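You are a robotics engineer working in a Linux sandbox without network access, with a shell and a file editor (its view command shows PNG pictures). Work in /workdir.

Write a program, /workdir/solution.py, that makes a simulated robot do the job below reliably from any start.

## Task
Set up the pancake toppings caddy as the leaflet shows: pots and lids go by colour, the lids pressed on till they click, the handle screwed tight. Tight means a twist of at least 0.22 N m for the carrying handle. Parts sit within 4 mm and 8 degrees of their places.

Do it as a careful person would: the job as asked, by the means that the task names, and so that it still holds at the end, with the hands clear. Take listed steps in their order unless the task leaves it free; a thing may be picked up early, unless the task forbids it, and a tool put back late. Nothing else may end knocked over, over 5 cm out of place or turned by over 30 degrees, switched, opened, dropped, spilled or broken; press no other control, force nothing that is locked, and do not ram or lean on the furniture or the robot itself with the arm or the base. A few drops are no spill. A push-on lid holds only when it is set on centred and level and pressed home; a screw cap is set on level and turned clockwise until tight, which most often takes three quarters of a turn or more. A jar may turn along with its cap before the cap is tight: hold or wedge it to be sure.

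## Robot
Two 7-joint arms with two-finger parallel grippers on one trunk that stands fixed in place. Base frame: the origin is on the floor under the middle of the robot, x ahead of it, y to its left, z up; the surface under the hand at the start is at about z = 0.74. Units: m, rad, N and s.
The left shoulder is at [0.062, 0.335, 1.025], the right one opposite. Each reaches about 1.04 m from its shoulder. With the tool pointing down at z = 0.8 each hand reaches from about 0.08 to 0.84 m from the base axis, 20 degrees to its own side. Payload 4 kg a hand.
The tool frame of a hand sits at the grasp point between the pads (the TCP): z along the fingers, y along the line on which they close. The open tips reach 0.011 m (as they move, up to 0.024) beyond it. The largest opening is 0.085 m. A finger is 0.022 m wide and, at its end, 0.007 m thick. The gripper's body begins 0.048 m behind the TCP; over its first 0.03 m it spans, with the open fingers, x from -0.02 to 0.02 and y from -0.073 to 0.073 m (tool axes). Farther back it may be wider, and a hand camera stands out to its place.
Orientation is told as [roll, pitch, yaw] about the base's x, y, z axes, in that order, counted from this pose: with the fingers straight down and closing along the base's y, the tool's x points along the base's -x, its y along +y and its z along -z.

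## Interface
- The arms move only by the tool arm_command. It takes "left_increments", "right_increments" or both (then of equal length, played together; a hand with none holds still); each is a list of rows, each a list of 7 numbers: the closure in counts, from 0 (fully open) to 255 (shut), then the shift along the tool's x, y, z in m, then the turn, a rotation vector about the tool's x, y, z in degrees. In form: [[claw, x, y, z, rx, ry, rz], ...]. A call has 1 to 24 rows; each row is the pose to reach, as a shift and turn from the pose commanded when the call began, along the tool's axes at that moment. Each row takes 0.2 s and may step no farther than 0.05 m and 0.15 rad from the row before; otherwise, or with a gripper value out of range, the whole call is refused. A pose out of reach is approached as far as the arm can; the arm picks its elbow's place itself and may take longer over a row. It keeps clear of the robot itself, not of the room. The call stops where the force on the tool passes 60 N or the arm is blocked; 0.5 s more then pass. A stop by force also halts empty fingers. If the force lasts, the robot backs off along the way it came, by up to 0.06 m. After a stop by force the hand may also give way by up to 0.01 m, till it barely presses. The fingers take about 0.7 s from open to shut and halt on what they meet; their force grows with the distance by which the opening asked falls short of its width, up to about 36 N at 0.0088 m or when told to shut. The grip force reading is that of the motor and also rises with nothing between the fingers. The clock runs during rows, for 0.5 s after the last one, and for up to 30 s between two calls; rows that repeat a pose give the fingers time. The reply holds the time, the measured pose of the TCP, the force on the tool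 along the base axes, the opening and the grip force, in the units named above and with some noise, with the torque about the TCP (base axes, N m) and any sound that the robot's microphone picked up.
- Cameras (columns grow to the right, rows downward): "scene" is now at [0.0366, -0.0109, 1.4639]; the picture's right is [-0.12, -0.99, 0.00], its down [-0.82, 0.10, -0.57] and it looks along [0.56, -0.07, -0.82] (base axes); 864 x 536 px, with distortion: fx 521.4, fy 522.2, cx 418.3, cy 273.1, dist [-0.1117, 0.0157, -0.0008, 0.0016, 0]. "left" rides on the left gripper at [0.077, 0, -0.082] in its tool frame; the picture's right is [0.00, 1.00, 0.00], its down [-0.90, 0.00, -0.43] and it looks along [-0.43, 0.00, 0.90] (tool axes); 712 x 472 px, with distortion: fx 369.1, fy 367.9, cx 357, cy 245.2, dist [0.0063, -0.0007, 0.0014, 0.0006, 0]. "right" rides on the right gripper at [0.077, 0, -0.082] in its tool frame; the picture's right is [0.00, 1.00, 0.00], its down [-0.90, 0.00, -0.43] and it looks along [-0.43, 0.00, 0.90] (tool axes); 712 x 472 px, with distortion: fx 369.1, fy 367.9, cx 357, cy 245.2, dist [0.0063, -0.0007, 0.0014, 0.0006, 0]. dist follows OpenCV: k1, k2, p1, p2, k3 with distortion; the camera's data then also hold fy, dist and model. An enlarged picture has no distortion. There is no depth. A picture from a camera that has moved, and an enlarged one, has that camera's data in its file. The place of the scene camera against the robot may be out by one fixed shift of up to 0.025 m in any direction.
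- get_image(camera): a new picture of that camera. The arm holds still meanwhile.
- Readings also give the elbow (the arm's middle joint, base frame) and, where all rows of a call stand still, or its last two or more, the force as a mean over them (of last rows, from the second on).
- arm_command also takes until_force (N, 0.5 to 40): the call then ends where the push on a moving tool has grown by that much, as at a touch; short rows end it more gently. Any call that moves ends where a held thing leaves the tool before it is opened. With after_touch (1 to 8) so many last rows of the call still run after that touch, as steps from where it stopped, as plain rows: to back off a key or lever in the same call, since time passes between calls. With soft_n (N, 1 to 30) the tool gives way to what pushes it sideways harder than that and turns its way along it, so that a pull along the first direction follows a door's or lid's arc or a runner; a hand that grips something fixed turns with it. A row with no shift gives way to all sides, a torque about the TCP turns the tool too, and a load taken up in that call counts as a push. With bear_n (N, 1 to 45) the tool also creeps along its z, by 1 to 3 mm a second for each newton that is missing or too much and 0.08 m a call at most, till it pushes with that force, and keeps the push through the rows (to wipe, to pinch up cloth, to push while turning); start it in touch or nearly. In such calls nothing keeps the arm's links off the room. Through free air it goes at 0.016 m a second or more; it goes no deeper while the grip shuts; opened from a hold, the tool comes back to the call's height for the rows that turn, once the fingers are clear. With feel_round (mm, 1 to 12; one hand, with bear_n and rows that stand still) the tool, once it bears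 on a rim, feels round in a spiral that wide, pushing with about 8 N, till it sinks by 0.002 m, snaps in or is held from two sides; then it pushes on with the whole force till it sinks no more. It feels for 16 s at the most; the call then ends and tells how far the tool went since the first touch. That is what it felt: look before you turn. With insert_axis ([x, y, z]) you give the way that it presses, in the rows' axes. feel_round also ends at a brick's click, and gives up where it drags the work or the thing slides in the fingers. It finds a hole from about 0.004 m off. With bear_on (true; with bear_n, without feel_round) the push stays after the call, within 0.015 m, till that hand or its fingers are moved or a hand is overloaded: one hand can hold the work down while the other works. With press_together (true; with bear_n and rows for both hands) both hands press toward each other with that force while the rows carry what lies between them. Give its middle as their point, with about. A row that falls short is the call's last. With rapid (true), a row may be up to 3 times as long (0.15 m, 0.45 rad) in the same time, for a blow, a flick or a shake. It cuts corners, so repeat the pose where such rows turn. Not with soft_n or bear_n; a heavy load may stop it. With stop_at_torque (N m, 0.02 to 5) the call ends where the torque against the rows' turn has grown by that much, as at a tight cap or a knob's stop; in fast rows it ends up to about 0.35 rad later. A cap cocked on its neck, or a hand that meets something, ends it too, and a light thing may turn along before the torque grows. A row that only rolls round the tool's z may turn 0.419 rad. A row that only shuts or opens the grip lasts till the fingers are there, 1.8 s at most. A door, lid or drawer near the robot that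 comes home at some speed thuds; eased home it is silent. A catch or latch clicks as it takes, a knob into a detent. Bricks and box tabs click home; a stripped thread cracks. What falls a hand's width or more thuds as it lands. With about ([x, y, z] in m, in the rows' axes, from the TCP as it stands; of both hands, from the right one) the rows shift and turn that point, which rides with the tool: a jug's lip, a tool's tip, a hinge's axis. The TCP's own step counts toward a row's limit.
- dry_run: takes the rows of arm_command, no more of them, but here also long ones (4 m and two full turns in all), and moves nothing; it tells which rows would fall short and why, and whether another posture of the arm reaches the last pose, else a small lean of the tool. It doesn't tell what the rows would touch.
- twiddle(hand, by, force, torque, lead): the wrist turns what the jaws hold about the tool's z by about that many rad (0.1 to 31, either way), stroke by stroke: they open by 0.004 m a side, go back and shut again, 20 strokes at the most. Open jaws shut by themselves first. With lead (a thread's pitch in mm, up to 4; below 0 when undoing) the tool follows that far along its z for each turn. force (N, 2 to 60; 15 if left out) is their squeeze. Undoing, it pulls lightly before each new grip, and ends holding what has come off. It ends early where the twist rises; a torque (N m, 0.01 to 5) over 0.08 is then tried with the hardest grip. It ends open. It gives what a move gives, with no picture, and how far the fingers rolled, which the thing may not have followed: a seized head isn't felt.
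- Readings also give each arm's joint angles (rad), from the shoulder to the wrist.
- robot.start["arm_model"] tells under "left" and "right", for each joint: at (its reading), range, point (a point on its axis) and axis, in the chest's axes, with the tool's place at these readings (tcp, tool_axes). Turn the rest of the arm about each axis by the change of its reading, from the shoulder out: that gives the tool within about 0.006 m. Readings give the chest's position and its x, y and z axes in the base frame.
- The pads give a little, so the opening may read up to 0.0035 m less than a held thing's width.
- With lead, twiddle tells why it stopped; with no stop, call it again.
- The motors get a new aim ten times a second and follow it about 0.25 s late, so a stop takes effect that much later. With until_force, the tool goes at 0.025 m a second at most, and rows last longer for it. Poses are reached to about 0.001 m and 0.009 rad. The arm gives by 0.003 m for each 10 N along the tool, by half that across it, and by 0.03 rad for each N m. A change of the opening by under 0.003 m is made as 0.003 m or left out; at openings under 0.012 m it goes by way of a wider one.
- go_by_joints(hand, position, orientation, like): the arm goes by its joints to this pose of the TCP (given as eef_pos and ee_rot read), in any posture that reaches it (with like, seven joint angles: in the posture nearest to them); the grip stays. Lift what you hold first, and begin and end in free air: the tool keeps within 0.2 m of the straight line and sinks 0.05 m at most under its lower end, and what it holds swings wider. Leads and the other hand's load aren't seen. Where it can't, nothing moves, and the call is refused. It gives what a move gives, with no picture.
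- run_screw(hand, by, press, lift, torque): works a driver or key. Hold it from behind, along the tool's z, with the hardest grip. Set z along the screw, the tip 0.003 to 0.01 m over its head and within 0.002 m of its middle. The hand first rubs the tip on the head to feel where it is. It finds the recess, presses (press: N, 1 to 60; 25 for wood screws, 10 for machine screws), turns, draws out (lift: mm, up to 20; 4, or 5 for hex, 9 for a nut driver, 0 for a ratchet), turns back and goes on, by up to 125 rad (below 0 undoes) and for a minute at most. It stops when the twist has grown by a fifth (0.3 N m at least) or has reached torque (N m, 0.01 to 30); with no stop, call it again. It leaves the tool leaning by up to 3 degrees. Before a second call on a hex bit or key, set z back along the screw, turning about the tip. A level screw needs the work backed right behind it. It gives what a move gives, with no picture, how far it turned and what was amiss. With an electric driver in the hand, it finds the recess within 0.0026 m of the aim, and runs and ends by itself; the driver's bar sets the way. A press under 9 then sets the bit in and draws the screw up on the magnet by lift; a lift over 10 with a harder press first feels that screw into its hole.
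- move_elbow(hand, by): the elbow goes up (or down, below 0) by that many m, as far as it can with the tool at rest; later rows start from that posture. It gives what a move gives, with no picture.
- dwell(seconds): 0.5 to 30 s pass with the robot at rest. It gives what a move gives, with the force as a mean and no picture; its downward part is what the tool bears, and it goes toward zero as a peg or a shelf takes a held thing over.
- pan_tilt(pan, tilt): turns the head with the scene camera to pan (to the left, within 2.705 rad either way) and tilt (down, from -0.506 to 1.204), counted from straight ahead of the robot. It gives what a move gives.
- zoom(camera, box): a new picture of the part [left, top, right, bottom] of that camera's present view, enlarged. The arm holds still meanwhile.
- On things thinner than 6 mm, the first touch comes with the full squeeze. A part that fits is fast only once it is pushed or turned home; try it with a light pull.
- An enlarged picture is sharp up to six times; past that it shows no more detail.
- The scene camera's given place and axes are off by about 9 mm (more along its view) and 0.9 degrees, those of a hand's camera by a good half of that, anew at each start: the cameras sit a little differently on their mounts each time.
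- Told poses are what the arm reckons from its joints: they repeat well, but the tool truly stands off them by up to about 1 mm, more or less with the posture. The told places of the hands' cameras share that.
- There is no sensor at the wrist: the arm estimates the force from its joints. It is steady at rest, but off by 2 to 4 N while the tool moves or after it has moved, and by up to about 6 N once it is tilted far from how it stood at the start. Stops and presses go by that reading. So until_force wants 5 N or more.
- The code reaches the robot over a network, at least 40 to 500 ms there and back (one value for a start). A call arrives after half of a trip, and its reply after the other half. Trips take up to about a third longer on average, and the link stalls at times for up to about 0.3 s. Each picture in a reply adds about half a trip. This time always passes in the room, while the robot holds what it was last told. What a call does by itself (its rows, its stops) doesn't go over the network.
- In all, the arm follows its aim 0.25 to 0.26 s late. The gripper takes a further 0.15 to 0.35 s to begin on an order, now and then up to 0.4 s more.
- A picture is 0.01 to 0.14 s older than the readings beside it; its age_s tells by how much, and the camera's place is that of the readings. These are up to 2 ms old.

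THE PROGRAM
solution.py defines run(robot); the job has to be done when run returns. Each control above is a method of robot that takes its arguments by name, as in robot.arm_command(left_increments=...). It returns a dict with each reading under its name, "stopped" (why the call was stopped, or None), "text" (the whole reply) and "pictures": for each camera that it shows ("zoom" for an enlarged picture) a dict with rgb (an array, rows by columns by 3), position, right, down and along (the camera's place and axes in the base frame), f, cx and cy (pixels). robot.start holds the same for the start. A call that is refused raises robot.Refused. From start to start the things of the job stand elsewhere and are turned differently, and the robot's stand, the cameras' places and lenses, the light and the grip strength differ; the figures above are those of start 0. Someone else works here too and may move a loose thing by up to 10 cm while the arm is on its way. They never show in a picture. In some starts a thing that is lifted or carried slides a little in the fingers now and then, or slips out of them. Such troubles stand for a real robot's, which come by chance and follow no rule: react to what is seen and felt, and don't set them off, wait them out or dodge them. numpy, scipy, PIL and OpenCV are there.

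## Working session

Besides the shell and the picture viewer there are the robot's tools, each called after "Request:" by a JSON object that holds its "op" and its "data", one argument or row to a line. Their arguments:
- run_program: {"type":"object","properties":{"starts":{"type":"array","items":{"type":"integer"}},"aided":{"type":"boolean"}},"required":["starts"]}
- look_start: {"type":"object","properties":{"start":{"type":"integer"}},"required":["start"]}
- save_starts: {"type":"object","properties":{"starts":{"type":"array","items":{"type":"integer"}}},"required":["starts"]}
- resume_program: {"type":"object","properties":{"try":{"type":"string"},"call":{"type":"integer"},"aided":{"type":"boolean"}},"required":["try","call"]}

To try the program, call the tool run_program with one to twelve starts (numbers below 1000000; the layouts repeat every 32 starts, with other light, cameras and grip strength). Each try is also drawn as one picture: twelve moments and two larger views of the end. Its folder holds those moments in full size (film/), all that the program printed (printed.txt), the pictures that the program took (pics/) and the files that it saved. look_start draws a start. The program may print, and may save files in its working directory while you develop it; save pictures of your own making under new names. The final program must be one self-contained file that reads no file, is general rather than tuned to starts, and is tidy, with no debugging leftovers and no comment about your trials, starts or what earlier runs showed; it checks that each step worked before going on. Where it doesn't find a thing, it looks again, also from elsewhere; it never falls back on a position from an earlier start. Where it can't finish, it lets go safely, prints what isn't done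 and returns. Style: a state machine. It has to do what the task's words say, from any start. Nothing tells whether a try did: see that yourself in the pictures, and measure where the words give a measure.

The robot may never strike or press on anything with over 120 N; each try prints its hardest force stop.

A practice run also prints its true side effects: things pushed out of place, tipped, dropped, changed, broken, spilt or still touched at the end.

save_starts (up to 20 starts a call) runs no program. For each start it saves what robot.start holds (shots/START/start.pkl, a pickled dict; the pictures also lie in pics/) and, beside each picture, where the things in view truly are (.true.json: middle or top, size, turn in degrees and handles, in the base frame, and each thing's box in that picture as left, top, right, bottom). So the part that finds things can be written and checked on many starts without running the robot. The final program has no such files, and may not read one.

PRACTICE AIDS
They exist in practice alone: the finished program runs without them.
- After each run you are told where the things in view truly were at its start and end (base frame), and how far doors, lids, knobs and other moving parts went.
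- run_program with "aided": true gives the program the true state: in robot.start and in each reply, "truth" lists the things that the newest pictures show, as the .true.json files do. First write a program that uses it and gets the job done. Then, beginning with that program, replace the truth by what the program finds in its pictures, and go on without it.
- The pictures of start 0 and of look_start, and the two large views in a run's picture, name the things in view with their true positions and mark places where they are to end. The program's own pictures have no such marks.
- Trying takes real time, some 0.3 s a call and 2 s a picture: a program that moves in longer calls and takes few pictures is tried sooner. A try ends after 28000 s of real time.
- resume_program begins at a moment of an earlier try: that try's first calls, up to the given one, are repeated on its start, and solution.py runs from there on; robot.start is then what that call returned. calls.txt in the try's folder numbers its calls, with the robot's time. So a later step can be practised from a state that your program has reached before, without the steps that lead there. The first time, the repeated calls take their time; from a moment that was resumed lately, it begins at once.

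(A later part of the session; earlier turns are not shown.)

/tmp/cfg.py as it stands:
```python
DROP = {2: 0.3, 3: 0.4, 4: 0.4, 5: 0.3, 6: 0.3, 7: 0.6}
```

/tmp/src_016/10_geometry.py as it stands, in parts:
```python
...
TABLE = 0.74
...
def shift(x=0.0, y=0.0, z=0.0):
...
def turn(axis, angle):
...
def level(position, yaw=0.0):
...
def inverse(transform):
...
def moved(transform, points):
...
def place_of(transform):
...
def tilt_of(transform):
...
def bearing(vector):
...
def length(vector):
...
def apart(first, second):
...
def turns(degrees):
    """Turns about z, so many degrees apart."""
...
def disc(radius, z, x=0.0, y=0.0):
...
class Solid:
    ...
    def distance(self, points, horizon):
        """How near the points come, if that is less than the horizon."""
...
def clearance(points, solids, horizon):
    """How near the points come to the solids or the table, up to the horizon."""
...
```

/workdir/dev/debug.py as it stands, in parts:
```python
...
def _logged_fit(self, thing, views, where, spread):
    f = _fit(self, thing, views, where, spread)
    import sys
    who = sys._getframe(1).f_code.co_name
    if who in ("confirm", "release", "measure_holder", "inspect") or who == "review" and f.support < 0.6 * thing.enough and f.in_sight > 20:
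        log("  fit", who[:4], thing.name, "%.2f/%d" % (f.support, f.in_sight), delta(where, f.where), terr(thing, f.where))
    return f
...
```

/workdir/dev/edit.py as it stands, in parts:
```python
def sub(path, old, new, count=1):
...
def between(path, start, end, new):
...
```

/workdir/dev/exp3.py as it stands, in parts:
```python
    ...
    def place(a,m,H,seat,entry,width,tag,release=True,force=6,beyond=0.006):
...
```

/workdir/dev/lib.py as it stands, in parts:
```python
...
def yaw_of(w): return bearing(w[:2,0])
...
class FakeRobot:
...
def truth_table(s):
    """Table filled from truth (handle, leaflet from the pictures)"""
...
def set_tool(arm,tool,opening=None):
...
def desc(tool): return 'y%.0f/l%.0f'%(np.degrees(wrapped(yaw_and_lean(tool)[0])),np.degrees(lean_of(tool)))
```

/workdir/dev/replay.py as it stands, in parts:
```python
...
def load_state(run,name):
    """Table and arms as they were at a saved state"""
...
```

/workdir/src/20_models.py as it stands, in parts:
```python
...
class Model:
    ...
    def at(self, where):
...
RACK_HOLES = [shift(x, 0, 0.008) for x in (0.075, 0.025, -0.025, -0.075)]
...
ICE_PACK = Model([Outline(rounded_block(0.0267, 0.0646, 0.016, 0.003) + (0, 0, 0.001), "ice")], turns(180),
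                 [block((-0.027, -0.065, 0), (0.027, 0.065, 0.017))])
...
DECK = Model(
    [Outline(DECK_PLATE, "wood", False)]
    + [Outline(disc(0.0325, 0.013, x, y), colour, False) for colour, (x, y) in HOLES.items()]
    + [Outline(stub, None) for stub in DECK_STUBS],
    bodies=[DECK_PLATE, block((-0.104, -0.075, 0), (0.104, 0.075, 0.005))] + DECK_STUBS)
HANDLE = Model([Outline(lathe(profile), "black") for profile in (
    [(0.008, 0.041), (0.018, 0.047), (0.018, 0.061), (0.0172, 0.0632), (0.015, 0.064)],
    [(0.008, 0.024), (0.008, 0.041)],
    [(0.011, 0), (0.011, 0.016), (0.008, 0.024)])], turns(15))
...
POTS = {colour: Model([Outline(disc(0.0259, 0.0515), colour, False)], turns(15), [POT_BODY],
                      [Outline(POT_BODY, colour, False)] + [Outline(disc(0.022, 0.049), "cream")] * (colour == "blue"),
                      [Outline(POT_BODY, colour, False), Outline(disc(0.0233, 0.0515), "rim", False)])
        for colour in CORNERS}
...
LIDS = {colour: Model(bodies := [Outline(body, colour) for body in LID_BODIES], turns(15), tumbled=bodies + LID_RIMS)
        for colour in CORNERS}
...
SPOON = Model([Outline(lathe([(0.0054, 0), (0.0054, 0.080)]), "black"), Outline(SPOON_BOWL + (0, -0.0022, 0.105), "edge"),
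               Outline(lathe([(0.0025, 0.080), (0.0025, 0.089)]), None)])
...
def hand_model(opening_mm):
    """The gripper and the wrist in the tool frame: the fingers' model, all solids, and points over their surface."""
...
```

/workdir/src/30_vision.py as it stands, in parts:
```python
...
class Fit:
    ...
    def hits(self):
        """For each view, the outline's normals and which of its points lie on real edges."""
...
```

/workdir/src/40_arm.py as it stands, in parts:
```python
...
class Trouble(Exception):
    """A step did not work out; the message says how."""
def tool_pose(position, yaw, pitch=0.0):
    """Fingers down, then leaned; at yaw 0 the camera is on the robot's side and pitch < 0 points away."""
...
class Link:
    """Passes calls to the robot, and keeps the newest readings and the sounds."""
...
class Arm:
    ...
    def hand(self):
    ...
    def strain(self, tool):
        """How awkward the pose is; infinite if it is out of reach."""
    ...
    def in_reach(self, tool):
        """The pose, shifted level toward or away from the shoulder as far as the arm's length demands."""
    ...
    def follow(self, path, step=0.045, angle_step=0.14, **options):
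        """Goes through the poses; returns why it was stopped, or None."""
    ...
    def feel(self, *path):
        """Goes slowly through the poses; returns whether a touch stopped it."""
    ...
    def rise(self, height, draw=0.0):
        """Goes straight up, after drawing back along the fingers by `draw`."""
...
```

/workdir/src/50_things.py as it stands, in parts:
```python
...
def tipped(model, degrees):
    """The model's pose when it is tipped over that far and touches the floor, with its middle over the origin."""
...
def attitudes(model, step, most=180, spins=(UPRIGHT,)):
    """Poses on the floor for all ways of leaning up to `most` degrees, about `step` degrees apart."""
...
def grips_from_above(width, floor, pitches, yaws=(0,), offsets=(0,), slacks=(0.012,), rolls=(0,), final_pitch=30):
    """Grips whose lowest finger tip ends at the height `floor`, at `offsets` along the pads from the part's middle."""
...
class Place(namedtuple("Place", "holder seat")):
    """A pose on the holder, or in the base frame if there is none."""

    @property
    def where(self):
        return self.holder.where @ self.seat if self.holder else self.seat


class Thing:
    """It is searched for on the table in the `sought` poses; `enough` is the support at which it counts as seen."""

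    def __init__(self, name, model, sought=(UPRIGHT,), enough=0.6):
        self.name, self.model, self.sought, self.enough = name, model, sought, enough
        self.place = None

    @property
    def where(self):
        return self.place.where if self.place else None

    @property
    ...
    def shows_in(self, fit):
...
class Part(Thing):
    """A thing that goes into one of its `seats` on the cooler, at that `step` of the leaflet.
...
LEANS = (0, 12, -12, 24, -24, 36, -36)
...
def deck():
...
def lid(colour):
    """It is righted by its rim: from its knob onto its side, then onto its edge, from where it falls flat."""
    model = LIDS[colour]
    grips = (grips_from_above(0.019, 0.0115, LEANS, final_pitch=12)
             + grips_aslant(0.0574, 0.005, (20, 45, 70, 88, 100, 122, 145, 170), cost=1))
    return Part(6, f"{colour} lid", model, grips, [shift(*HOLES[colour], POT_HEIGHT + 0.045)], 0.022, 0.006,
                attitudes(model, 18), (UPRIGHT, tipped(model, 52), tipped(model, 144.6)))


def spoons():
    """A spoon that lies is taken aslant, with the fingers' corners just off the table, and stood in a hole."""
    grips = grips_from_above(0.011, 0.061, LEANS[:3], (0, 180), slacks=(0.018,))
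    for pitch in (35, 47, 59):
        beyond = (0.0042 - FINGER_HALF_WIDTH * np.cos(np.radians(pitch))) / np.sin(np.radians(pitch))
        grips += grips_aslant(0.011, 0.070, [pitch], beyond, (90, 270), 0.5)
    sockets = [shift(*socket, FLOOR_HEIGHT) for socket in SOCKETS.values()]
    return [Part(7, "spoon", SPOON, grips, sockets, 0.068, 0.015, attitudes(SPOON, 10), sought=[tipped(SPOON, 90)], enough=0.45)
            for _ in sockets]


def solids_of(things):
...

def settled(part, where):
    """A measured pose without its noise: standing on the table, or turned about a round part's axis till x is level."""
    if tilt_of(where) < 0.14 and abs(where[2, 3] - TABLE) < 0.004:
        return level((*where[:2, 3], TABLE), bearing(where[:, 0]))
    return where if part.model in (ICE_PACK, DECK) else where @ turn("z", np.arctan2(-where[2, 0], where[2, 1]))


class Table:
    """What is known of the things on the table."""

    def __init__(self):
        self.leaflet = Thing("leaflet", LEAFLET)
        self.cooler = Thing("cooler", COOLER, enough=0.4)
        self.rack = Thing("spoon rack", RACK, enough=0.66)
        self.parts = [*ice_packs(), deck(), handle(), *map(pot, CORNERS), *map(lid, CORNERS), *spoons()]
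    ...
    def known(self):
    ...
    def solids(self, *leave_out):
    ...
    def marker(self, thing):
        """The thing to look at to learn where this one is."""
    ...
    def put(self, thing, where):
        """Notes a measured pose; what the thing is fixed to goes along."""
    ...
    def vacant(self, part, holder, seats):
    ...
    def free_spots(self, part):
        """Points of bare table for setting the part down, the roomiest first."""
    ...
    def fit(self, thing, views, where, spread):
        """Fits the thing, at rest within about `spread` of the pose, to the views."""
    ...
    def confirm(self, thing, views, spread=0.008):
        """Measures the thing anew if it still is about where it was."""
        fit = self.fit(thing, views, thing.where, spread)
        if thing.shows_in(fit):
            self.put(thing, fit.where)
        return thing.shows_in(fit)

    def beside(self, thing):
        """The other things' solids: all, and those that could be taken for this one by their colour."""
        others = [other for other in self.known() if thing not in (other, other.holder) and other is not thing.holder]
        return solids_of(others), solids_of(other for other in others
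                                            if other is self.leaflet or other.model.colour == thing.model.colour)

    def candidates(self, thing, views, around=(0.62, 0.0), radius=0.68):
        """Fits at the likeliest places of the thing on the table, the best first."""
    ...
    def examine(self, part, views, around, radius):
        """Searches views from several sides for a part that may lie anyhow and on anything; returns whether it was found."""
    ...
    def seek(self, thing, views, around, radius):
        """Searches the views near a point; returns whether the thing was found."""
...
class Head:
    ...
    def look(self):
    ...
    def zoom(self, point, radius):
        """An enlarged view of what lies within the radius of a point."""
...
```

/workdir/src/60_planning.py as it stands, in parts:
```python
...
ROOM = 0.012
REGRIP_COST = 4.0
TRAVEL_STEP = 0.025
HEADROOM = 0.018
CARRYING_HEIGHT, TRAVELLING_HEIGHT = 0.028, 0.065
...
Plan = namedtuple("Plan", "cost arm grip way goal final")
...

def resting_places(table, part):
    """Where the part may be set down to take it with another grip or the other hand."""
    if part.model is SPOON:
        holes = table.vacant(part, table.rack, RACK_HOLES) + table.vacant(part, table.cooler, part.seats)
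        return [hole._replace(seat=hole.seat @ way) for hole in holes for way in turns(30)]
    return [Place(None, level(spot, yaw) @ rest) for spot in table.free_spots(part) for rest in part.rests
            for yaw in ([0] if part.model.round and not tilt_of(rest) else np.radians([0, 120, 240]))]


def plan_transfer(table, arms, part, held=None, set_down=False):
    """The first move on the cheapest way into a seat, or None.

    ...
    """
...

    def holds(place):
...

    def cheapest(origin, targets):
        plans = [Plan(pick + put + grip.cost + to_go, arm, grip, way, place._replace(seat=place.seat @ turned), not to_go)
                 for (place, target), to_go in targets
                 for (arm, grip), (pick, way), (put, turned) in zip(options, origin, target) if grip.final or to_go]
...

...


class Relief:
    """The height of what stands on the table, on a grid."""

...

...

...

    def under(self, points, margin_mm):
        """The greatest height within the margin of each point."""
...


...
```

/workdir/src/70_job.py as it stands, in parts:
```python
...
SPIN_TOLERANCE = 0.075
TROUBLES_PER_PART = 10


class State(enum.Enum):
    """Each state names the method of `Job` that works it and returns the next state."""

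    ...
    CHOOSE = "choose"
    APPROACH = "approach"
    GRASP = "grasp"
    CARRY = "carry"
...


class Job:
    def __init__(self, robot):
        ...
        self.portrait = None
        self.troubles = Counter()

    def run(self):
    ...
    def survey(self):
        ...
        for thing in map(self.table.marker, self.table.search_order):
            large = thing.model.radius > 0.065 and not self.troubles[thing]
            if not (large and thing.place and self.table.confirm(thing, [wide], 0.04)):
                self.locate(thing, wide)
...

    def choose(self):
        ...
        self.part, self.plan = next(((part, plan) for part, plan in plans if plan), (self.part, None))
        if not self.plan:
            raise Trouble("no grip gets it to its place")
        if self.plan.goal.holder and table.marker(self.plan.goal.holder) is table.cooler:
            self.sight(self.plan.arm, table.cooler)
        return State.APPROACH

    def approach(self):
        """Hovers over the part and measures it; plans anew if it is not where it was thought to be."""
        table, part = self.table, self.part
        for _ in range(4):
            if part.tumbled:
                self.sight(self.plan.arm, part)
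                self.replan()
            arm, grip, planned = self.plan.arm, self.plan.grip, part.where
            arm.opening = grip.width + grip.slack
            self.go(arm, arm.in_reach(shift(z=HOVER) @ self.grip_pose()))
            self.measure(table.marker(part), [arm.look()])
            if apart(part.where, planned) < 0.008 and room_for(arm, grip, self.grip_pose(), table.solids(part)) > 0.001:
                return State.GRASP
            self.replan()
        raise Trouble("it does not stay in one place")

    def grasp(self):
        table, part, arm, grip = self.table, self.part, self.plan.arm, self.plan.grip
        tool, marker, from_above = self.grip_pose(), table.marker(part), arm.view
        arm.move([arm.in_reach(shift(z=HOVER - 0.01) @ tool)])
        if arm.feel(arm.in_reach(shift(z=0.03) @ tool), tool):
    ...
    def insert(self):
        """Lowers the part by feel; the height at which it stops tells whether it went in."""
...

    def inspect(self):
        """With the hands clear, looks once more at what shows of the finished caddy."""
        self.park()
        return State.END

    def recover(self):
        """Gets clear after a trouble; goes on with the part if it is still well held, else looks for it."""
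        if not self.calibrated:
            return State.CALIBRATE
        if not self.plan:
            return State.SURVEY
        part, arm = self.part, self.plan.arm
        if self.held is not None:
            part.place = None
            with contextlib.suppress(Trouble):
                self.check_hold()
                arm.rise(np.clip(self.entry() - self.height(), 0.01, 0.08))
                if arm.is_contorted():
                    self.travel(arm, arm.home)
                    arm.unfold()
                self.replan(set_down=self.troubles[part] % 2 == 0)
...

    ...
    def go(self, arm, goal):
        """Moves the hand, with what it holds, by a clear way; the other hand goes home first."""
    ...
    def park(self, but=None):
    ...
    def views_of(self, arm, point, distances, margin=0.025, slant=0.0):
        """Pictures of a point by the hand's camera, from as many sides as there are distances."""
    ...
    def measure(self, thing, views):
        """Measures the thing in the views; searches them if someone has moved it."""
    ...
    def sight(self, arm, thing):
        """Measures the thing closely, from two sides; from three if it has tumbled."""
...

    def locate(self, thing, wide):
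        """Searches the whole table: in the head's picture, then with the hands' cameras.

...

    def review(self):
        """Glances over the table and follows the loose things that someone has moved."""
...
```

```bash
cd /workdir && cp -r src /tmp/src_017 && cat > /tmp/e.py <<'EOF'
exec(open('/workdir/dev/edit.py').read())
between('30_vision.py','    @property\n    def support(self):','    @property\n    def merit', '''    @property
    def share(self):
        """The share of the outline that lies on real edges."""
        return self.matched / max(self.in_sight, 12)

    @property
    def support(self):
        """That share; less if the edges that run one way are missing."""
        overall, ways = self.share, disc(1, 0)[:24:2, :2]
        weakest = 0
        for normals, hit in self.hits():
            weights = (normals @ ways.T) ** 8
            weakest += len(hit) * ((hit @ weights + 4 * overall) / (weights.sum(0) + 4)).min()
        return min(overall, 2 * weakest / max(self.in_sight, 12))

''')
sub('50_things.py','''        if thing.shows_in(fit):
            self.put(thing, fit.where)
        return thing.shows_in(fit)
''','''        there = thing.shows_in(fit) or thing.model.round and fit.share > 0.58 and fit.matched >= 30
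        if there:
            self.put(thing, fit.where)
        return there
''')
sub('50_things.py','''        others = [other for other in self.known() if thing not in (other, other.holder) and other is not thing.holder]
''','''        others = [other for other in self.known() if (other.holder or other) is not (thing.holder or thing)]
''')
between('50_things.py','def settled(part, where):','class Table', '''def settled(part, where):
    """A measured pose without its noise: in a rest on the table, or turned about a round part's axis till x is level."""
    middle = moved(where, part.model.middle)
    for rest in part.rests:
        resting = level((*middle[:2], TABLE), bearing(where[:, 2 if tilt_of(rest) else 0])) @ rest
        if abs(tilt_of(where) - tilt_of(rest)) < 0.14 and length(moved(resting, part.model.middle) - middle) < 0.004:
            return resting
    return where if part.model in (ICE_PACK, DECK) else where @ turn("z", np.arctan2(-where[2, 0], where[2, 1]))


''')
sub('50_things.py','''    for pitch in (35, 47, 59):
''','''    for pitch in (35, 47, 59, 90):
''')
sub('50_things.py','''    return [Part(7, "spoon", SPOON, grips, sockets, 0.068, 0.015, attitudes(SPOON, 10), sought=[tipped(SPOON, 90)], enough=0.45)
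            for _ in sockets]
''','''    lying = (tipped(SPOON, 90),)
    return [Part(7, "spoon", SPOON, grips, sockets, 0.068, 0.015, attitudes(SPOON, 10), lying, sought=lying, enough=0.45)
            for _ in sockets]
''')
between('60_planning.py','def resting_places','def plan_transfer', '''def resting_places(table, part):
    """Where the part may be set down to take it with another grip or the other hand."""
    places = [Place(None, level(spot, yaw) @ rest) for spot in table.free_spots(part) for rest in part.rests
              for yaw in ([0] if part.model.round and not tilt_of(rest) else np.radians([0, 120, 240]))]
    if part.model is SPOON:
        holes = table.vacant(part, table.rack, RACK_HOLES) + table.vacant(part, table.cooler, part.seats)
        places += [hole._replace(seat=hole.seat @ way) for hole in holes for way in turns(30)]
    return places


''')
EOF
python3 /tmp/e.py; cat > dev/t44.py <<'EOF'
exec(open('/workdir/dev/replay.py').read())
import time
t,arms,part=load_state('017_start1','567_choose')
part=[p for p in t.parts[-4:] if not p.done and not p.holder][0]
rng=np.random.default_rng(int(sys.argv[1])); solids=t.solids(part); n=0
im=np.full((700,1200,3),255,np.uint8)
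def px(p): return np.int32(np.c_[600-np.array(p)[:,1]*1000,1000-np.array(p)[:,0]*1000])
for so in solids: cv2.polylines(im,[cv2.convexHull(px(so.points))],True,(160,160,160))
while n<int(sys.argv[2]):
    w=level((rng.uniform(0.35,0.8),rng.uniform(-0.3,0.45),TABLE),rng.uniform(0,7))@part.rests[0]
    if clearance(moved(w,SPOON.skin)+(0,0,0.004),solids,0.01)<0: continue
    n+=1; part.place=Place(None,w); out=[]; t0=time.time()
    for k in range(5):
        p=plan_transfer(t,arms,part)
        if not p: out.append('NONE'); break
        out.append(p.arm.name[0]+desc(part.where@p.way@p.grip.tool)+'>'+desc(p.goal.where@p.grip.tool)+(' hole' if p.goal.holder else '')); part.place=p.goal
        if p.final: break
    cv2.polylines(im,[px(moved(w,[(0,0,0),(0,0,0.12)]))],False,(0,0,255) if not p else (0,150,0) if k<2 else (255,0,0),2)
    print(n,np.round(moved(w,SPOON.middle)[:2],2),'%.1fs'%(time.time()-t0),*out)
cv2.imwrite('/tmp/a.png',im)
EOF
python3 dev/t44.py 0 30
```

```text
1 [ 0.64 -0.1 ] 4.1s ry-164/l0>y-60/l0 ly120/l31>y69/l59 hole ly159/l0>y69/l0 hole
2 [0.36 0.31] 1.9s ly-174/l31>y-111/l59 hole ly159/l0>y69/l0 hole
3 [0.62 0.25] 1.8s ly38/l31>y-111/l59 hole ly159/l0>y69/l0 hole
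4 [ 0.74 -0.27] 3.6s ry113/l0>y-60/l0 ly120/l31>y69/l59 hole ly159/l0>y69/l0 hole
5 [0.43 0.35] 1.9s ry37/l31>y-111/l59 hole ly159/l0>y69/l0 hole
6 [0.41 0.2 ] 3.8s ly-100/l0>y120/l0 ly-60/l31>y-111/l59 hole ly159/l0>y69/l0 hole
7 [ 0.63 -0.01] 3.7s ly40/l0>y120/l0 ly-60/l31>y-111/l59 hole ly159/l0>y69/l0 hole
8 [0.79 0.21] 1.8s NONE
9 [ 0.66 -0.01] 3.6s ly54/l0>y120/l0 ly-60/l31>y-111/l59 hole ly159/l0>y69/l0 hole
10 [0.67 0.09] 1.9s ly-56/l31>y-111/l59 hole ly159/l0>y69/l0 hole
11 [0.57 0.37] 1.8s ly-165/l31>y-111/l59 hole ly159/l0>y69/l0 hole
12 [ 0.75 -0.13] 1.8s ry70/l31>y-111/l59 hole ly159/l0>y69/l0 hole
13 [0.39 0.32] 1.9s ly136/l31>y-111/l59 hole ly159/l0>y69/l0 hole
14 [0.46 0.36] 1.8s ly-157/l31>y-111/l59 hole ly159/l0>y69/l0 hole
15 [ 0.5  -0.19] 1.8s ly1/l31>y-111/l59 hole ly159/l0>y69/l0 hole
16 [ 0.71 -0.13] 3.7s ry-159/l0>y-60/l0 ly120/l31>y69/l59 hole ly159/l0>y69/l0 hole
17 [ 0.53 -0.15] 1.8s NONE
18 [ 0.61 -0.08] 1.9s ry90/l31>y-111/l59 hole ly159/l0>y69/l0 hole
19 [0.44 0.41] 3.7s ly146/l0>y120/l0 ly-60/l31>y-111/l59 hole ly159/l0>y69/l0 hole
20 [0.4  0.17] 3.8s ly-168/l0>y-60/l0 ly-60/l31>y-111/l59 hole ly159/l0>y69/l0 hole
21 [0.55 0.42] 4.9s ly-160/l0>y120/l0 ly-60/l31>y-111/l59 hole ly159/l0>y69/l0 hole
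22 [0.54 0.25] 2.6s ry-75/l31>y69/l59 hole ly159/l0>y69/l0 hole
23 [ 0.77 -0.21] 2.3s NONE
24 [0.42 0.43] 2.5s ly177/l31>y-111/l59 hole ly159/l0>y69/l0 hole
25 [0.72 0.06] 2.4s ly-87/l31>y-111/l59 hole ly159/l0>y69/l0 hole
26 [0.37 0.25] 2.3s ly66/l43>y-111/l47 hole ly159/l0>y69/l0 hole
27 [0.36 0.24] 2.3s ly-174/l31>y-111/l59 hole ly159/l0>y69/l0 hole
28 [0.69 0.08] 4.7s ly-167/l0>y-60/l0 ly-60/l31>y-111/l59 hole ly159/l0>y69/l0 hole
29 [0.38 0.33] 2.7s ly-153/l31>y-111/l59 hole ly159/l0>y69/l0 hole
30 [ 0.6  -0.11] 5.8s ry-83/l0>y-60/l0 ly120/l31>y69/l59 hole ly159/l0>y69/l0 hole
```

```bash
cd /workdir && cat > /tmp/e.py <<'EOF'
exec(open('/workdir/dev/edit.py').read())
sub('50_things.py','grips_from_above(0.019, 0.0115, LEANS, final_pitch=12)','grips_from_above(0.019, 0.0115, (*LEANS, 48, -48), final_pitch=12)')
sub('60_planning.py','''class Relief:
''','''def plan_drag(table, arms, part):
    """How shut finger tips on the part can draw it to a nearer or roomier place: (arm, tool pose, shift), or None."""
    solids, skin, hand = table.solids(part), moved(part.where, part.model.skin), hand_model(0).skin
    top = np.r_[part.middle[:2], Relief(part.model.at(part.where)).under(np.array([part.middle]), 3)]

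    def room(pull):
        return min(solid.distance(skin + pull, 0.07) for solid in solids)

    def awkwardness(pull):
        x, y, _ = part.middle + pull
        far = min(length((x, y) - arm.shoulder[:2]) for arm in arms) - 0.6
        return 2 * max(far, 0.4 - x, abs(y) - 0.4, 0) - room(pull) + 0.05 * length(pull)

    tools = []
    for yaw, pitch in itertools.product(np.radians(np.arange(0, 360, 20)), np.radians([0, 15, -15, 30, -30, -45])):
        points = moved(tool := tool_pose(top, yaw, pitch), hand)
        tools.append(shift(*top - points[points[:, 2] < points[:, 2].min() + 0.001].mean(0)) @ tool)
    options = sorted(itertools.product(arms, tools), key=lambda option: option[0].strain(option[1]))
    stay, shares = np.zeros(3), np.linspace(0, 1, 7)
    for pull in sorted((way[:3, 0] * span for way in turns(20) for span in (0.05, 0.1, 0.15)), key=awkwardness):
        if awkwardness(pull) < awkwardness(stay) and min(room(pull * share) for share in shares) > min(room(stay), 0.006) - 0.001:
            for arm, tool in options:
                way = [shift(z=0.04) @ tool] + [shift(*pull * share) @ tool for share in shares]
                if all(arm.strain(each) < np.inf and clearance(moved(each, hand), solids, 0.003) > 0.002 for each in way):
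                    return arm, tool, pull
    return None


class Relief:
''')
sub('70_job.py','''    APPROACH = "approach"
''','''    DRAG = "drag"
    APPROACH = "approach"
''')
sub('70_job.py','''        if not self.plan:
            raise Trouble("no grip gets it to its place")
        if self.plan.goal.holder and table.marker(self.plan.goal.holder) is table.cooler:
            self.sight(self.plan.arm, table.cooler)
        return State.APPROACH
''','''        if not self.plan:
            return State.DRAG
        if self.plan.goal.holder and table.marker(self.plan.goal.holder) is table.cooler:
            self.sight(self.plan.arm, table.cooler)
        return State.APPROACH

    def drag(self):
        """Draws a part that no grip can take over the table, with the shut finger tips pressed on it."""
        table, part = self.table, self.part
        self.drags += 1
        open_pot = part.model in POTS.values() and tilt_of(part.where) < 1
        if self.drags > MOST_DRAGS or open_pot or part.holder or not (plan := plan_drag(table, self.arms, part)):
            raise Trouble("no grip gets it to its place")
        arm, tool, pull = plan
        touch, arm.opening = inverse(part.where) @ tool, 0.0
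        self.go(arm, arm.in_reach(shift(z=0.04) @ tool))
        if not table.confirm(part, [arm.look()]):
            raise Trouble("it is not where it was")
        touched = arm.feel(shift(z=0.01) @ part.where @ touch, shift(z=-0.009) @ part.where @ touch)
        if touched:
            pressed = shift(z=-0.004) @ arm.tool
            arm.follow([pressed, shift(*pull) @ pressed], step=0.008)
        arm.rise(0.05)
        part.place = None
        return State.SURVEY
''')
sub('70_job.py','''TROUBLES_PER_PART = 10
''','''TROUBLES_PER_PART = 10
MOST_DRAGS = 8
''')
sub('70_job.py','''        self.troubles = Counter()
''','''        self.lost_at = None     # where the hand was at the last trouble
        self.troubles = Counter()
        self.drags = 0
''')
sub('70_job.py','''            large = thing.model.radius > 0.065 and not self.troubles[thing]
''','''            large = thing.model.radius > 0.065 and not self.is_doubtful(thing)
''')
sub('70_job.py','''        part, arm = self.part, self.plan.arm
        if self.held is not None:
            part.place = None
            with''','''        part, arm = self.part, self.plan.arm
        self.lost_at = place_of(arm.tool)
        if self.held is not None:
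            part.place = None
            with''')
between('70_job.py','    def locate(self','    def review', '''    def is_doubtful(self, thing):
        """A part that has given trouble may have fallen over, so only a hand's pictures count for it."""
        return thing in self.table.parts and not thing.done and self.troubles[thing] > 0

    def locate(self, thing, wide):
        """Searches the whole table: in the head's picture, then with the hands' cameras."""
        table, doubtful = self.table, self.is_doubtful(thing)
        if not thing.holder:
            thing.place = None
        spots = [moved(fit.where, thing.model.middle) for fit in table.candidates(thing, [wide])[:3]]
        if not doubtful and any(table.seek(thing, [self.head.zoom(spot, thing.model.radius + 0.04)], spot, 0.04) for spot in spots):
            return
        spots += [(x, y) for x in (0.45, 0.75) for y in (0.3, 0.05, -0.2, -0.45)]
        if doubtful and self.lost_at is not None:
            spots.insert(0, self.lost_at)
        relief = Relief(table.solids(thing))
        for x, y, *_ in spots:
            arm, spot = self.arms[int(y < 0)], np.r_[x, y, relief.under(np.array([(x, y)]), 15) + 0.01]
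            with contextlib.suppress(Trouble):
                views = self.views_of(arm, spot, (0.28, 0.28, 0.28), margin=0.06, slant=0.25)
                if doubtful and table.examine(thing, views, spot, 0.2):
                    return self.sight(arm, thing)
                if table.seek(thing, views, spot, 0.2):
                    return
        raise Trouble(f"the {thing.name} is nowhere to be seen")

''')
EOF
python3 /tmp/e.py; cat > dev/t46.py <<'EOF'
exec(open('/workdir/dev/replay.py').read())
import time
t,v,z,T=truth_table(14); L=Link(FakeRobot(14)); arms=[Arm(L,n) for n in('left','right')]
for a in arms: set_tool(a,a.home)
im=np.full((700,1200,3),255,np.uint8)
def px(p): return np.int32(np.c_[600-np.array(p)[:,1]*1000,1000-np.array(p)[:,0]*1000])
for so in t.solids(): cv2.polylines(im,[cv2.convexHull(px(so.points))],True,(160,160,160))
for part in t.parts[:2]:
    p=plan_transfer(t,arms,part); print(part.middle,np.degrees(yaw_of(part.where)),bool(p))
    if not p:
        t0=time.time(); a,tool,pull=plan_drag(t,arms,part); print(a.name,desc(tool),pull,time.time()-t0)
        part.place=Place(None,shift(*pull)@part.where); print(bool(plan_transfer(t,arms,part)))
        for so in solids_of([part]): cv2.polylines(im,[cv2.convexHull(px(so.points))],True,(0,0,255))
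cv2.imwrite('/tmp/a.png',im)
EOF
python3 dev/t46.py
```

```text
[0.898  0.244  0.7485] -19.0 False
left y140/l30 [-0.094   0.0342  0.    ] 0.235090970993042
True
[ 0.726  -0.069   0.7485] -4.0 True
```

```bash
cd /workdir && cat > /tmp/e.py <<'EOF'
exec(open('/workdir/dev/edit.py').read())
between('70_job.py','    def inspect(self','    def recover', '''    def inspect(self):
        """With the hands clear, looks once more at what shows of the caddy; a hand gives a second opinion."""
        table = self.table
        self.part = self.plan = None
        self.park()
        self.head.look()
        zoomed = self.head.zoom(table.deck.middle + (0, 0, 0.03), 0.15)
        self.measure(table.deck, [zoomed])
        for part in table.parts:
            if part.model in (HANDLE, SPOON, *LIDS.values()) and not table.stays(part, [zoomed]):
                top = moved(part.where, (0, 0, part.model.points[:, 2].max()))
                views = self.views_of(self.arms[int(top[1] < 0)], top, (0.2, 0.2))
                self.measure(table.deck, views)
                if not table.stays(part, views):
                    self.part, self.lost_at, part.done, part.place = part, top, False, None
                    raise Trouble("it is no longer in its place")
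        self.park()
        return State.END

''')
sub('50_things.py','''    def beside(self, thing):''','''    def stays(self, part, views):
        """Whether the part still shows within 4 mm of its place."""
        fit = self.fit(part, views, part.where, 0.006)
        return part.shows_in(fit) and apart(fit.where, part.where) < 0.004

    def beside(self, thing):''')
sub('70_job.py','''        arm.rise(0.05)
        part.place = None
''','''        arm.rise(0.05)
        part.place, self.lost_at = None, place_of(arm.tool)
''')
sub('60_planning.py','''        plans = [Plan(pick + put + grip.cost + to_go, arm, grip, way, place._replace(seat=place.seat @ turned), not to_go)
''','''        plans = [Plan(pick + put + grip.cost + to_go, arm, grip, way, place._replace(seat=place.seat @ turned), not to_go)
''')
EOF
python3 /tmp/e.py; sed -i 's/"measure_holder", "inspect")/"measure_holder", "stays")/' dev/debug.py; sed -n '/^def plan_transfer/,/^def plan_drag/p' src/60_planning.py
```

```text
def plan_transfer(table, arms, part, held=None, set_down=False):
    """The first move on the cheapest way into a seat, or None.

    `held` is the (arm, grip) that has the part now; with `set_down` it is to be set down and taken anew first.
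    """
    options = [(arm, grip) for arm in arms for grip in part.grips] + ([held] if held else [])
    solids = table.solids(part)

    def holds(place):
        return place, [easiest_hold(arm, grip, part, place, solids) for arm, grip in options]

    def cheapest(origin, targets):
        plans = [Plan(pick + put + grip.cost + to_go, arm, grip, way, place._replace(seat=place.seat @ turned), not to_go)
                 for (place, target), to_go in targets
                 for (arm, grip), (pick, way), (put, turned) in zip(options, origin, target) if grip.final or to_go]
        return min(plans, key=lambda plan: plan.cost, default=Plan(np.inf, *[None] * 5))

    start = [(0 if option is held else np.inf, np.eye(4)) for option in options] if held else holds(part.place)[1]
    finals = [(holds(seat), 0) for seat in table.vacant(part, table.cooler, part.seats)]
    regrips = []
    if set_down or cheapest(start, finals).cost > REGRIP_COST + 2:
        rests = [holds(place) for place in resting_places(table, part)]
        for _ in range(2):
            regrips = [(rest, REGRIP_COST + cheapest(rest[1], finals + regrips).cost) for rest in rests]
    plan = cheapest(start, regrips if set_down else finals + regrips)
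    return plan if plan.cost < np.inf else None


def plan_drag(table, arms, part):
```

```bash
cd /workdir && cat > /tmp/e.py <<'EOF'
exec(open('/workdir/dev/edit.py').read())
between('60_planning.py','    def cheapest(origin','    return plan if plan.cost', '''    def cheapest(origin, targets):
        plans = [Plan(pick + put + grip.cost + CARRY_COST * apart(origin[0].where, place.where) + to_go,
                      arm, grip, way, place._replace(seat=place.seat @ turned), not to_go)
                 for (place, target), to_go in targets
                 for (arm, grip), (pick, way), (put, turned) in zip(options, origin[1], target)
                 if (grip.final or to_go) and pick + put + to_go < np.inf]
        return min(plans, key=lambda plan: plan.cost, default=Plan(np.inf, *[None] * 5))

    if held:
        start = Place(None, held[0].tool), [(0 if option is held else np.inf, np.eye(4)) for option in options]
    else:
        start = holds(part.place)
    finals = [(holds(seat), 0) for seat in table.vacant(part, table.cooler, part.seats)]
    regrips = []
    if set_down or cheapest(start, finals).cost > REGRIP_COST + 2:
        rests = [holds(place) for place in resting_places(table, part)]
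        for _ in range(2):
            regrips = [(rest, REGRIP_COST + cheapest(rest, finals + regrips).cost) for rest in rests]
    plan = cheapest(start, regrips if set_down else finals + regrips)
''')
sub('60_planning.py','''REGRIP_COST = 4.0
''','''REGRIP_COST = 4.0
CARRY_COST = 2.0
''')
EOF
python3 /tmp/e.py; python3 dev/t18.py 0 3 8 13 | cut -c1-900; echo 'DROP = {7: 0.5, 4: 0.3}; TROUBLES_PER_PART = 4' > /tmp/cfg.py; dev/build.sh dev/debug.py /tmp/cfg.py dev/drops.py
```

```text
0 1.0s iack:L n9 h66/70 | iack:R n13 h86/104 | deck:L n11 h94/104 | hdle:L n17 h54/83 | hdle:R n30 h30/34 | hdle:L n17 h59/104 | rpot:R n20 h66/87 | gpot:R n14 h73/87 | ypot:R n7 h74/76 | bpot:R n15 h51/76 | rlid:R n15 h81/101 | glid:R n22 h64/101 | ylid:L n15 h66/101 | blid:R n18 h56/101 | soon:L n20 h53/87 | soon:L n15 h63/87 | soon:L n29 h46/87 | soon:L n22 h58/87
3 0.9s iack:L n13 h67/70 | iack:R n16 h66/70 | deck:L n15 h87/104 | hdle:L n23 h34/54 | hdle:L n12 h85/104 | rpot:R n16 h72/76 | gpot:R n10 h62/76 | ypot:R n21 h47/78 | bpot:R n15 h62/87 | rlid:L n21 h69/101 | glid:R n17 h61/101 | ylid:R n24 h49/101 | blid:R n29 h42/76 | blid:R n10 h78/101 | soon:L n29 h48/87 | soon:L n29 h47/87 | soon:L n31 h45/87 | soon:L n29 h52/87
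8 0.9s iack:L n9 h66/70 | iack:R n12 h87/104 | deck:L n15 h87/104 | hdle:L n25 h79/149 | hdle:L n32 h32/40 | hdle:R n11 h80/104 | rpot:R n20 h71/141 | gpot:R n13 h76/87 | ypot:R n11 h59/76 | bpot:R n15 h51/76 | rlid:L n12 h79/101 | glid:R n19 h70/101 | ylid:R n15 h61/101 | blid:R n18 h56/101 | soon:L n15 h60/87 | soon:L n17 h58/87 | soon:L n26 h50/87 | soon:L n23 h53/87
13 0.7s iack:L n22 h60/70 | iack:R n13 h86/104 | deck:L n19 h76/104 | hdle:L n21 h31/36 | hdle:L n10 h80/104 | rpot:R n17 h110/156 | gpot:R n12 h68/87 | ypot:R n16 h49/76 | bpot:R n14 h61/87 | rlid:L n16 h82/101 | glid:R n19 h59/101 | ylid:R n17 h57/101 | blid:R n18 h59/101 | soon:L n21 h51/87 | soon:L n22 h49/87 | soon:L n25 h47/87 | soon:L n27 h50/87
```

Request:
{"op": "run_program", "data": {
  "starts": [14,1,3,9],
  "aided": true
}}

```text
start 14: the program ran to its end; ended at 2105 s after 917 calls; force stops 0; side effects: none; picture: runs/018_start14/film.png
truly, at the start (base frame, m): marble cooler middle [0.555, -0.077, 0.783], turned 90.0 degrees; ice pack middle [0.898, 0.244, 0.748], turned -19.0 degrees; ice pack middle [0.726, -0.069, 0.748], turned -4.0 degrees; sour cream pot middle [0.855, -0.397, 0.766], turned 89.0 degrees; apple sauce pot middle [0.613, -0.264, 0.766], turned -76.0 degrees; chives pot middle [0.73, -0.256, 0.766], turned -107.0 degrees; cranberry pot middle [0.596, -0.38, 0.766], turned -87.0 degrees; caddy deck middle [0.456, 0.26, 0.754], turned 80.0 degrees; topping spoon middle [0.713, 0.363, 0.809], turned -92.0 degrees; topping spoon middle [0.711, 0.313, 0.809], turned -92.0 degrees; topping spoon middle [0.71, 0.263, 0.809], turned -92.0 degrees; topping spoon middle [0.708, 0.213, 0.809], turned -92.0 degrees; blue pot lid middle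 [0.709, -0.474, 0.752], turned 165.0 degrees; yellow pot lid middle [0.421, -0.249, 0.752], turned -80.0 degrees; green pot lid middle [0.523, -0.462, 0.752], turned -100.0 degrees; red pot lid middle [0.526, -0.257, 0.752], turned -91.0 degrees
truly, at the end (base frame, m): marble cooler middle [0.555, -0.078, 0.783], turned 90.0 degrees; ice pack middle [0.556, -0.127, 0.762], turned -91.0 degrees; ice pack middle [0.556, -0.026, 0.762], turned -90.0 degrees; sour cream pot middle [0.516, -0.129, 0.797], turned 159.0 degrees; apple sauce pot middle [0.516, -0.03, 0.797], turned -136.0 degrees; chives pot middle [0.594, -0.128, 0.797], turned -169.0 degrees; cranberry pot middle [0.594, -0.028, 0.797], turned -43.0 degrees; caddy deck middle [0.555, -0.078, 0.799], turned 90.0 degrees; topping spoon middle [0.829, 0.278, 0.745], turned -180.0 degrees; topping spoon middle [0.517, -0.174, 0.815], turned 89.0 degrees; topping spoon middle [0.516, 0.017, 0.815], turned 90.0 degrees; topping spoon middle [0.594, 0.017, 0.815], turned 90.0 degrees; blue pot lid middle [0.516, -0.129, 0.828], turned -147.0 degrees; yellow pot lid middle [0.516, -0.03, 0.828], turned -90.0 degrees; green pot lid middle [0.594, -0.128, 0.828], turned -88.0 degrees; red pot lid middle [0.594, -0.028, 0.828], turned -61.0 degrees
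spoon: practice drop
spoon: it faces the wrong way
spoon: it faces the wrong way
spoon: it faces the wrong way
spoon: practice drop
spoon: no grip gets it to its place
spoon: no grip gets it to its place
spoon: no grip gets it to its place
Not done: spoon

start 1: the program ran to its end; ended at 1483 s after 637 calls; force stops 0; side effects: none; picture: runs/018_start1/film.png
truly, at the start (base frame, m): marble cooler middle [0.49, 0.01, 0.783], turned 69.0 degrees; ice pack middle [0.735, 0.08, 0.748], turned 0.0 degrees; ice pack middle [0.687, -0.074, 0.748], turned 170.0 degrees; sour cream pot middle [0.769, -0.29, 0.766], turned -69.0 degrees; apple sauce pot middle [0.549, -0.192, 0.766], turned -146.0 degrees; chives pot middle [0.698, -0.203, 0.766], turned -78.0 degrees; cranberry pot middle [0.647, -0.308, 0.766], turned -57.0 degrees; caddy deck middle [0.489, 0.353, 0.754], turned -174.0 degrees; topping spoon middle [0.73, 0.443, 0.809], turned -81.0 degrees; topping spoon middle [0.737, 0.394, 0.809], turned -81.0 degrees; topping spoon middle [0.745, 0.344, 0.809], turned -81.0 degrees; topping spoon middle [0.752, 0.295, 0.809], turned -81.0 degrees; blue pot lid middle [0.774, -0.427, 0.752], turned -23.0 degrees; yellow pot lid middle [0.468, -0.341, 0.752], turned 170.0 degrees; green pot lid middle [0.496, -0.468, 0.752], turned -141.0 degrees; red pot lid middle [0.453, -0.198, 0.752], turned -100.0 degrees
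truly, at the end (base frame, m): marble cooler middle [0.489, 0.011, 0.783], turned 69.0 degrees; sour cream pot middle [0.434, -0.021, 0.797], turned -30.0 degrees; apple sauce pot middle [0.469, 0.071, 0.797], turned -98.0 degrees; chives pot middle [0.506, -0.049, 0.797], turned -16.0 degrees; cranberry pot middle [0.543, 0.044, 0.797], turned -27.0 degrees; caddy deck middle [0.488, 0.011, 0.799], turned 69.0 degrees; topping spoon middle [0.581, 0.471, 0.746], turned 79.0 degrees; topping spoon middle [0.554, 0.28, 0.746], turned -15.0 degrees; topping spoon middle [0.745, 0.344, 0.809], turned -81.0 degrees; topping spoon middle [0.752, 0.295, 0.809], turned -81.0 degrees; blue pot lid middle [0.434, -0.021, 0.828], turned 22.0 degrees; yellow pot lid middle [0.469, 0.071, 0.828], turned -129.0 degrees; green pot lid middle [0.506, -0.049, 0.828], turned -72.0 degrees; red pot lid middle [0.543, 0.044, 0.828], turned -84.0 degrees; carrying handle middle [0.489, 0.011, 0.846], turned 74.0 degrees; end cap middle [0.505, 0.495, 0.748], turned -90.0 degrees
yellow pot: it is no longer between the fingers
spoon: practice drop
spoon: practice drop
spoon: no grip gets it to its place
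spoon: no grip gets it to its place
spoon: no grip gets it to its place
Not done: spoon, spoon, spoon, spoon

start 3: the program ran to its end; ended at 1527 s after 683 calls; force stops 0; side effects: none; picture: runs/018_start3/film.png
truly, at the start (base frame, m): marble cooler middle [0.582, -0.031, 0.783], turned -102.0 degrees; ice pack middle [0.735, 0.087, 0.748], turned 0.0 degrees; ice pack middle [0.735, -0.08, 0.748], turned 0.0 degrees; sour cream pot middle [0.708, -0.293, 0.766], turned 16.0 degrees; apple sauce pot middle [0.54, -0.21, 0.766], turned -98.0 degrees; chives pot middle [0.701, -0.216, 0.766], turned -88.0 degrees; cranberry pot middle [0.619, -0.304, 0.766], turned -74.0 degrees; caddy deck middle [0.466, 0.266, 0.754], turned 18.0 degrees; topping spoon middle [0.745, 0.436, 0.809], turned -87.0 degrees; topping spoon middle [0.747, 0.386, 0.809], turned -87.0 degrees; topping spoon middle [0.75, 0.336, 0.809], turned -87.0 degrees; topping spoon middle [0.752, 0.286, 0.809], turned -87.0 degrees; blue pot lid middle [0.892, -0.339, 0.752], turned -65.0 degrees; yellow pot lid middle [0.528, -0.299, 0.752], turned -50.0 degrees; green pot lid middle [0.694, -0.45, 0.752], turned -75.0 degrees; red pot lid middle [0.331, -0.202, 0.752], turned -127.0 degrees
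truly, at the end (base frame, m): marble cooler middle [0.583, -0.031, 0.783], turned -102.0 degrees; sour cream pot middle [0.534, -0.071, 0.797], turned 40.0 degrees; apple sauce pot middle [0.555, 0.026, 0.797], turned -39.0 degrees; chives pot middle [0.611, -0.087, 0.797], turned -51.0 degrees; cranberry pot middle [0.631, 0.011, 0.797], turned -42.0 degrees; caddy deck middle [0.583, -0.031, 0.799], turned 78.0 degrees; topping spoon middle [0.641, 0.054, 0.815], turned 78.0 degrees; topping spoon middle [0.542, 0.241, 0.746], turned -30.0 degrees; topping spoon middle [0.565, 0.071, 0.815], turned 78.0 degrees; topping spoon middle [0.525, -0.115, 0.815], turned 77.0 degrees; blue pot lid middle [0.534, -0.071, 0.828], turned -66.0 degrees; yellow pot lid middle [0.555, 0.026, 0.828], turned 8.0 degrees; green pot lid middle [0.611, -0.087, 0.828], turned -81.0 degrees; red pot lid middle [0.631, 0.011, 0.828], turned -67.0 degrees; carrying handle middle [0.583, -0.031, 0.846], turned 140.0 degrees; end cap middle [0.505, 0.495, 0.748], turned -90.0 degrees
red lid: it is no longer between the fingers
spoon: practice drop
spoon: no grip gets it to its place
spoon: no grip gets it to its place
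spoon: no grip gets it to its place
Not done: spoon

start 9: the program ran to its end; ended at 1777 s after 814 calls; force stops 0; side effects: none; picture: runs/018_start9/film.png
truly, at the start (base frame, m): marble cooler middle [0.587, 0.028, 0.783], turned -96.0 degrees; ice pack middle [0.74, 0.183, 0.748], turned 0.0 degrees; ice pack middle [0.741, -0.014, 0.748], turned -2.0 degrees; sour cream pot middle [0.848, -0.233, 0.766], turned -37.0 degrees; apple sauce pot middle [0.626, -0.171, 0.766], turned -101.0 degrees; chives pot middle [0.703, -0.154, 0.766], turned -80.0 degrees; cranberry pot middle [0.683, -0.292, 0.766], turned 33.0 degrees; caddy deck middle [0.472, 0.365, 0.754], turned 26.0 degrees; topping spoon middle [0.667, 0.398, 0.809], turned -93.0 degrees; topping spoon middle [0.664, 0.348, 0.809], turned -93.0 degrees; topping spoon middle [0.661, 0.298, 0.809], turned -93.0 degrees; topping spoon middle [0.658, 0.248, 0.809], turned -93.0 degrees; blue pot lid middle [0.769, -0.395, 0.752], turned 90.0 degrees; yellow pot lid middle [0.43, -0.215, 0.752], turned -95.0 degrees; green pot lid middle [0.492, -0.344, 0.752], turned 36.0 degrees; red pot lid middle [0.535, -0.15, 0.752], turned -110.0 degrees
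truly, at the end (base frame, m): marble cooler middle [0.587, 0.028, 0.783], turned -96.0 degrees; sour cream pot middle [0.631, 0.075, 0.797], turned 27.0 degrees; apple sauce pot middle [0.62, -0.025, 0.797], turned -30.0 degrees; chives pot middle [0.554, 0.083, 0.797], turned -16.0 degrees; cranberry pot middle [0.543, -0.016, 0.797], turned 64.0 degrees; caddy deck middle [0.587, 0.029, 0.799], turned -96.0 degrees; topping spoon middle [0.615, -0.069, 0.815], turned -95.0 degrees; topping spoon middle [0.537, -0.061, 0.815], turned -98.0 degrees; topping spoon middle [0.636, 0.119, 0.815], turned -96.0 degrees; topping spoon middle [0.558, 0.128, 0.815], turned -96.0 degrees; blue pot lid middle [0.631, 0.075, 0.828], turned 143.0 degrees; yellow pot lid middle [0.62, -0.025, 0.828], turned -111.0 degrees; green pot lid middle [0.554, 0.083, 0.828], turned 115.0 degrees; red pot lid middle [0.543, -0.016, 0.828], turned -85.0 degrees; carrying handle middle [0.587, 0.028, 0.846], turned 82.0 degrees; end cap middle [0.505, 0.545, 0.748], turned -90.0 degrees
spoon: practice drop
spoon: practice drop
spoon: no grip gets it to its place
The caddy is set up.
```

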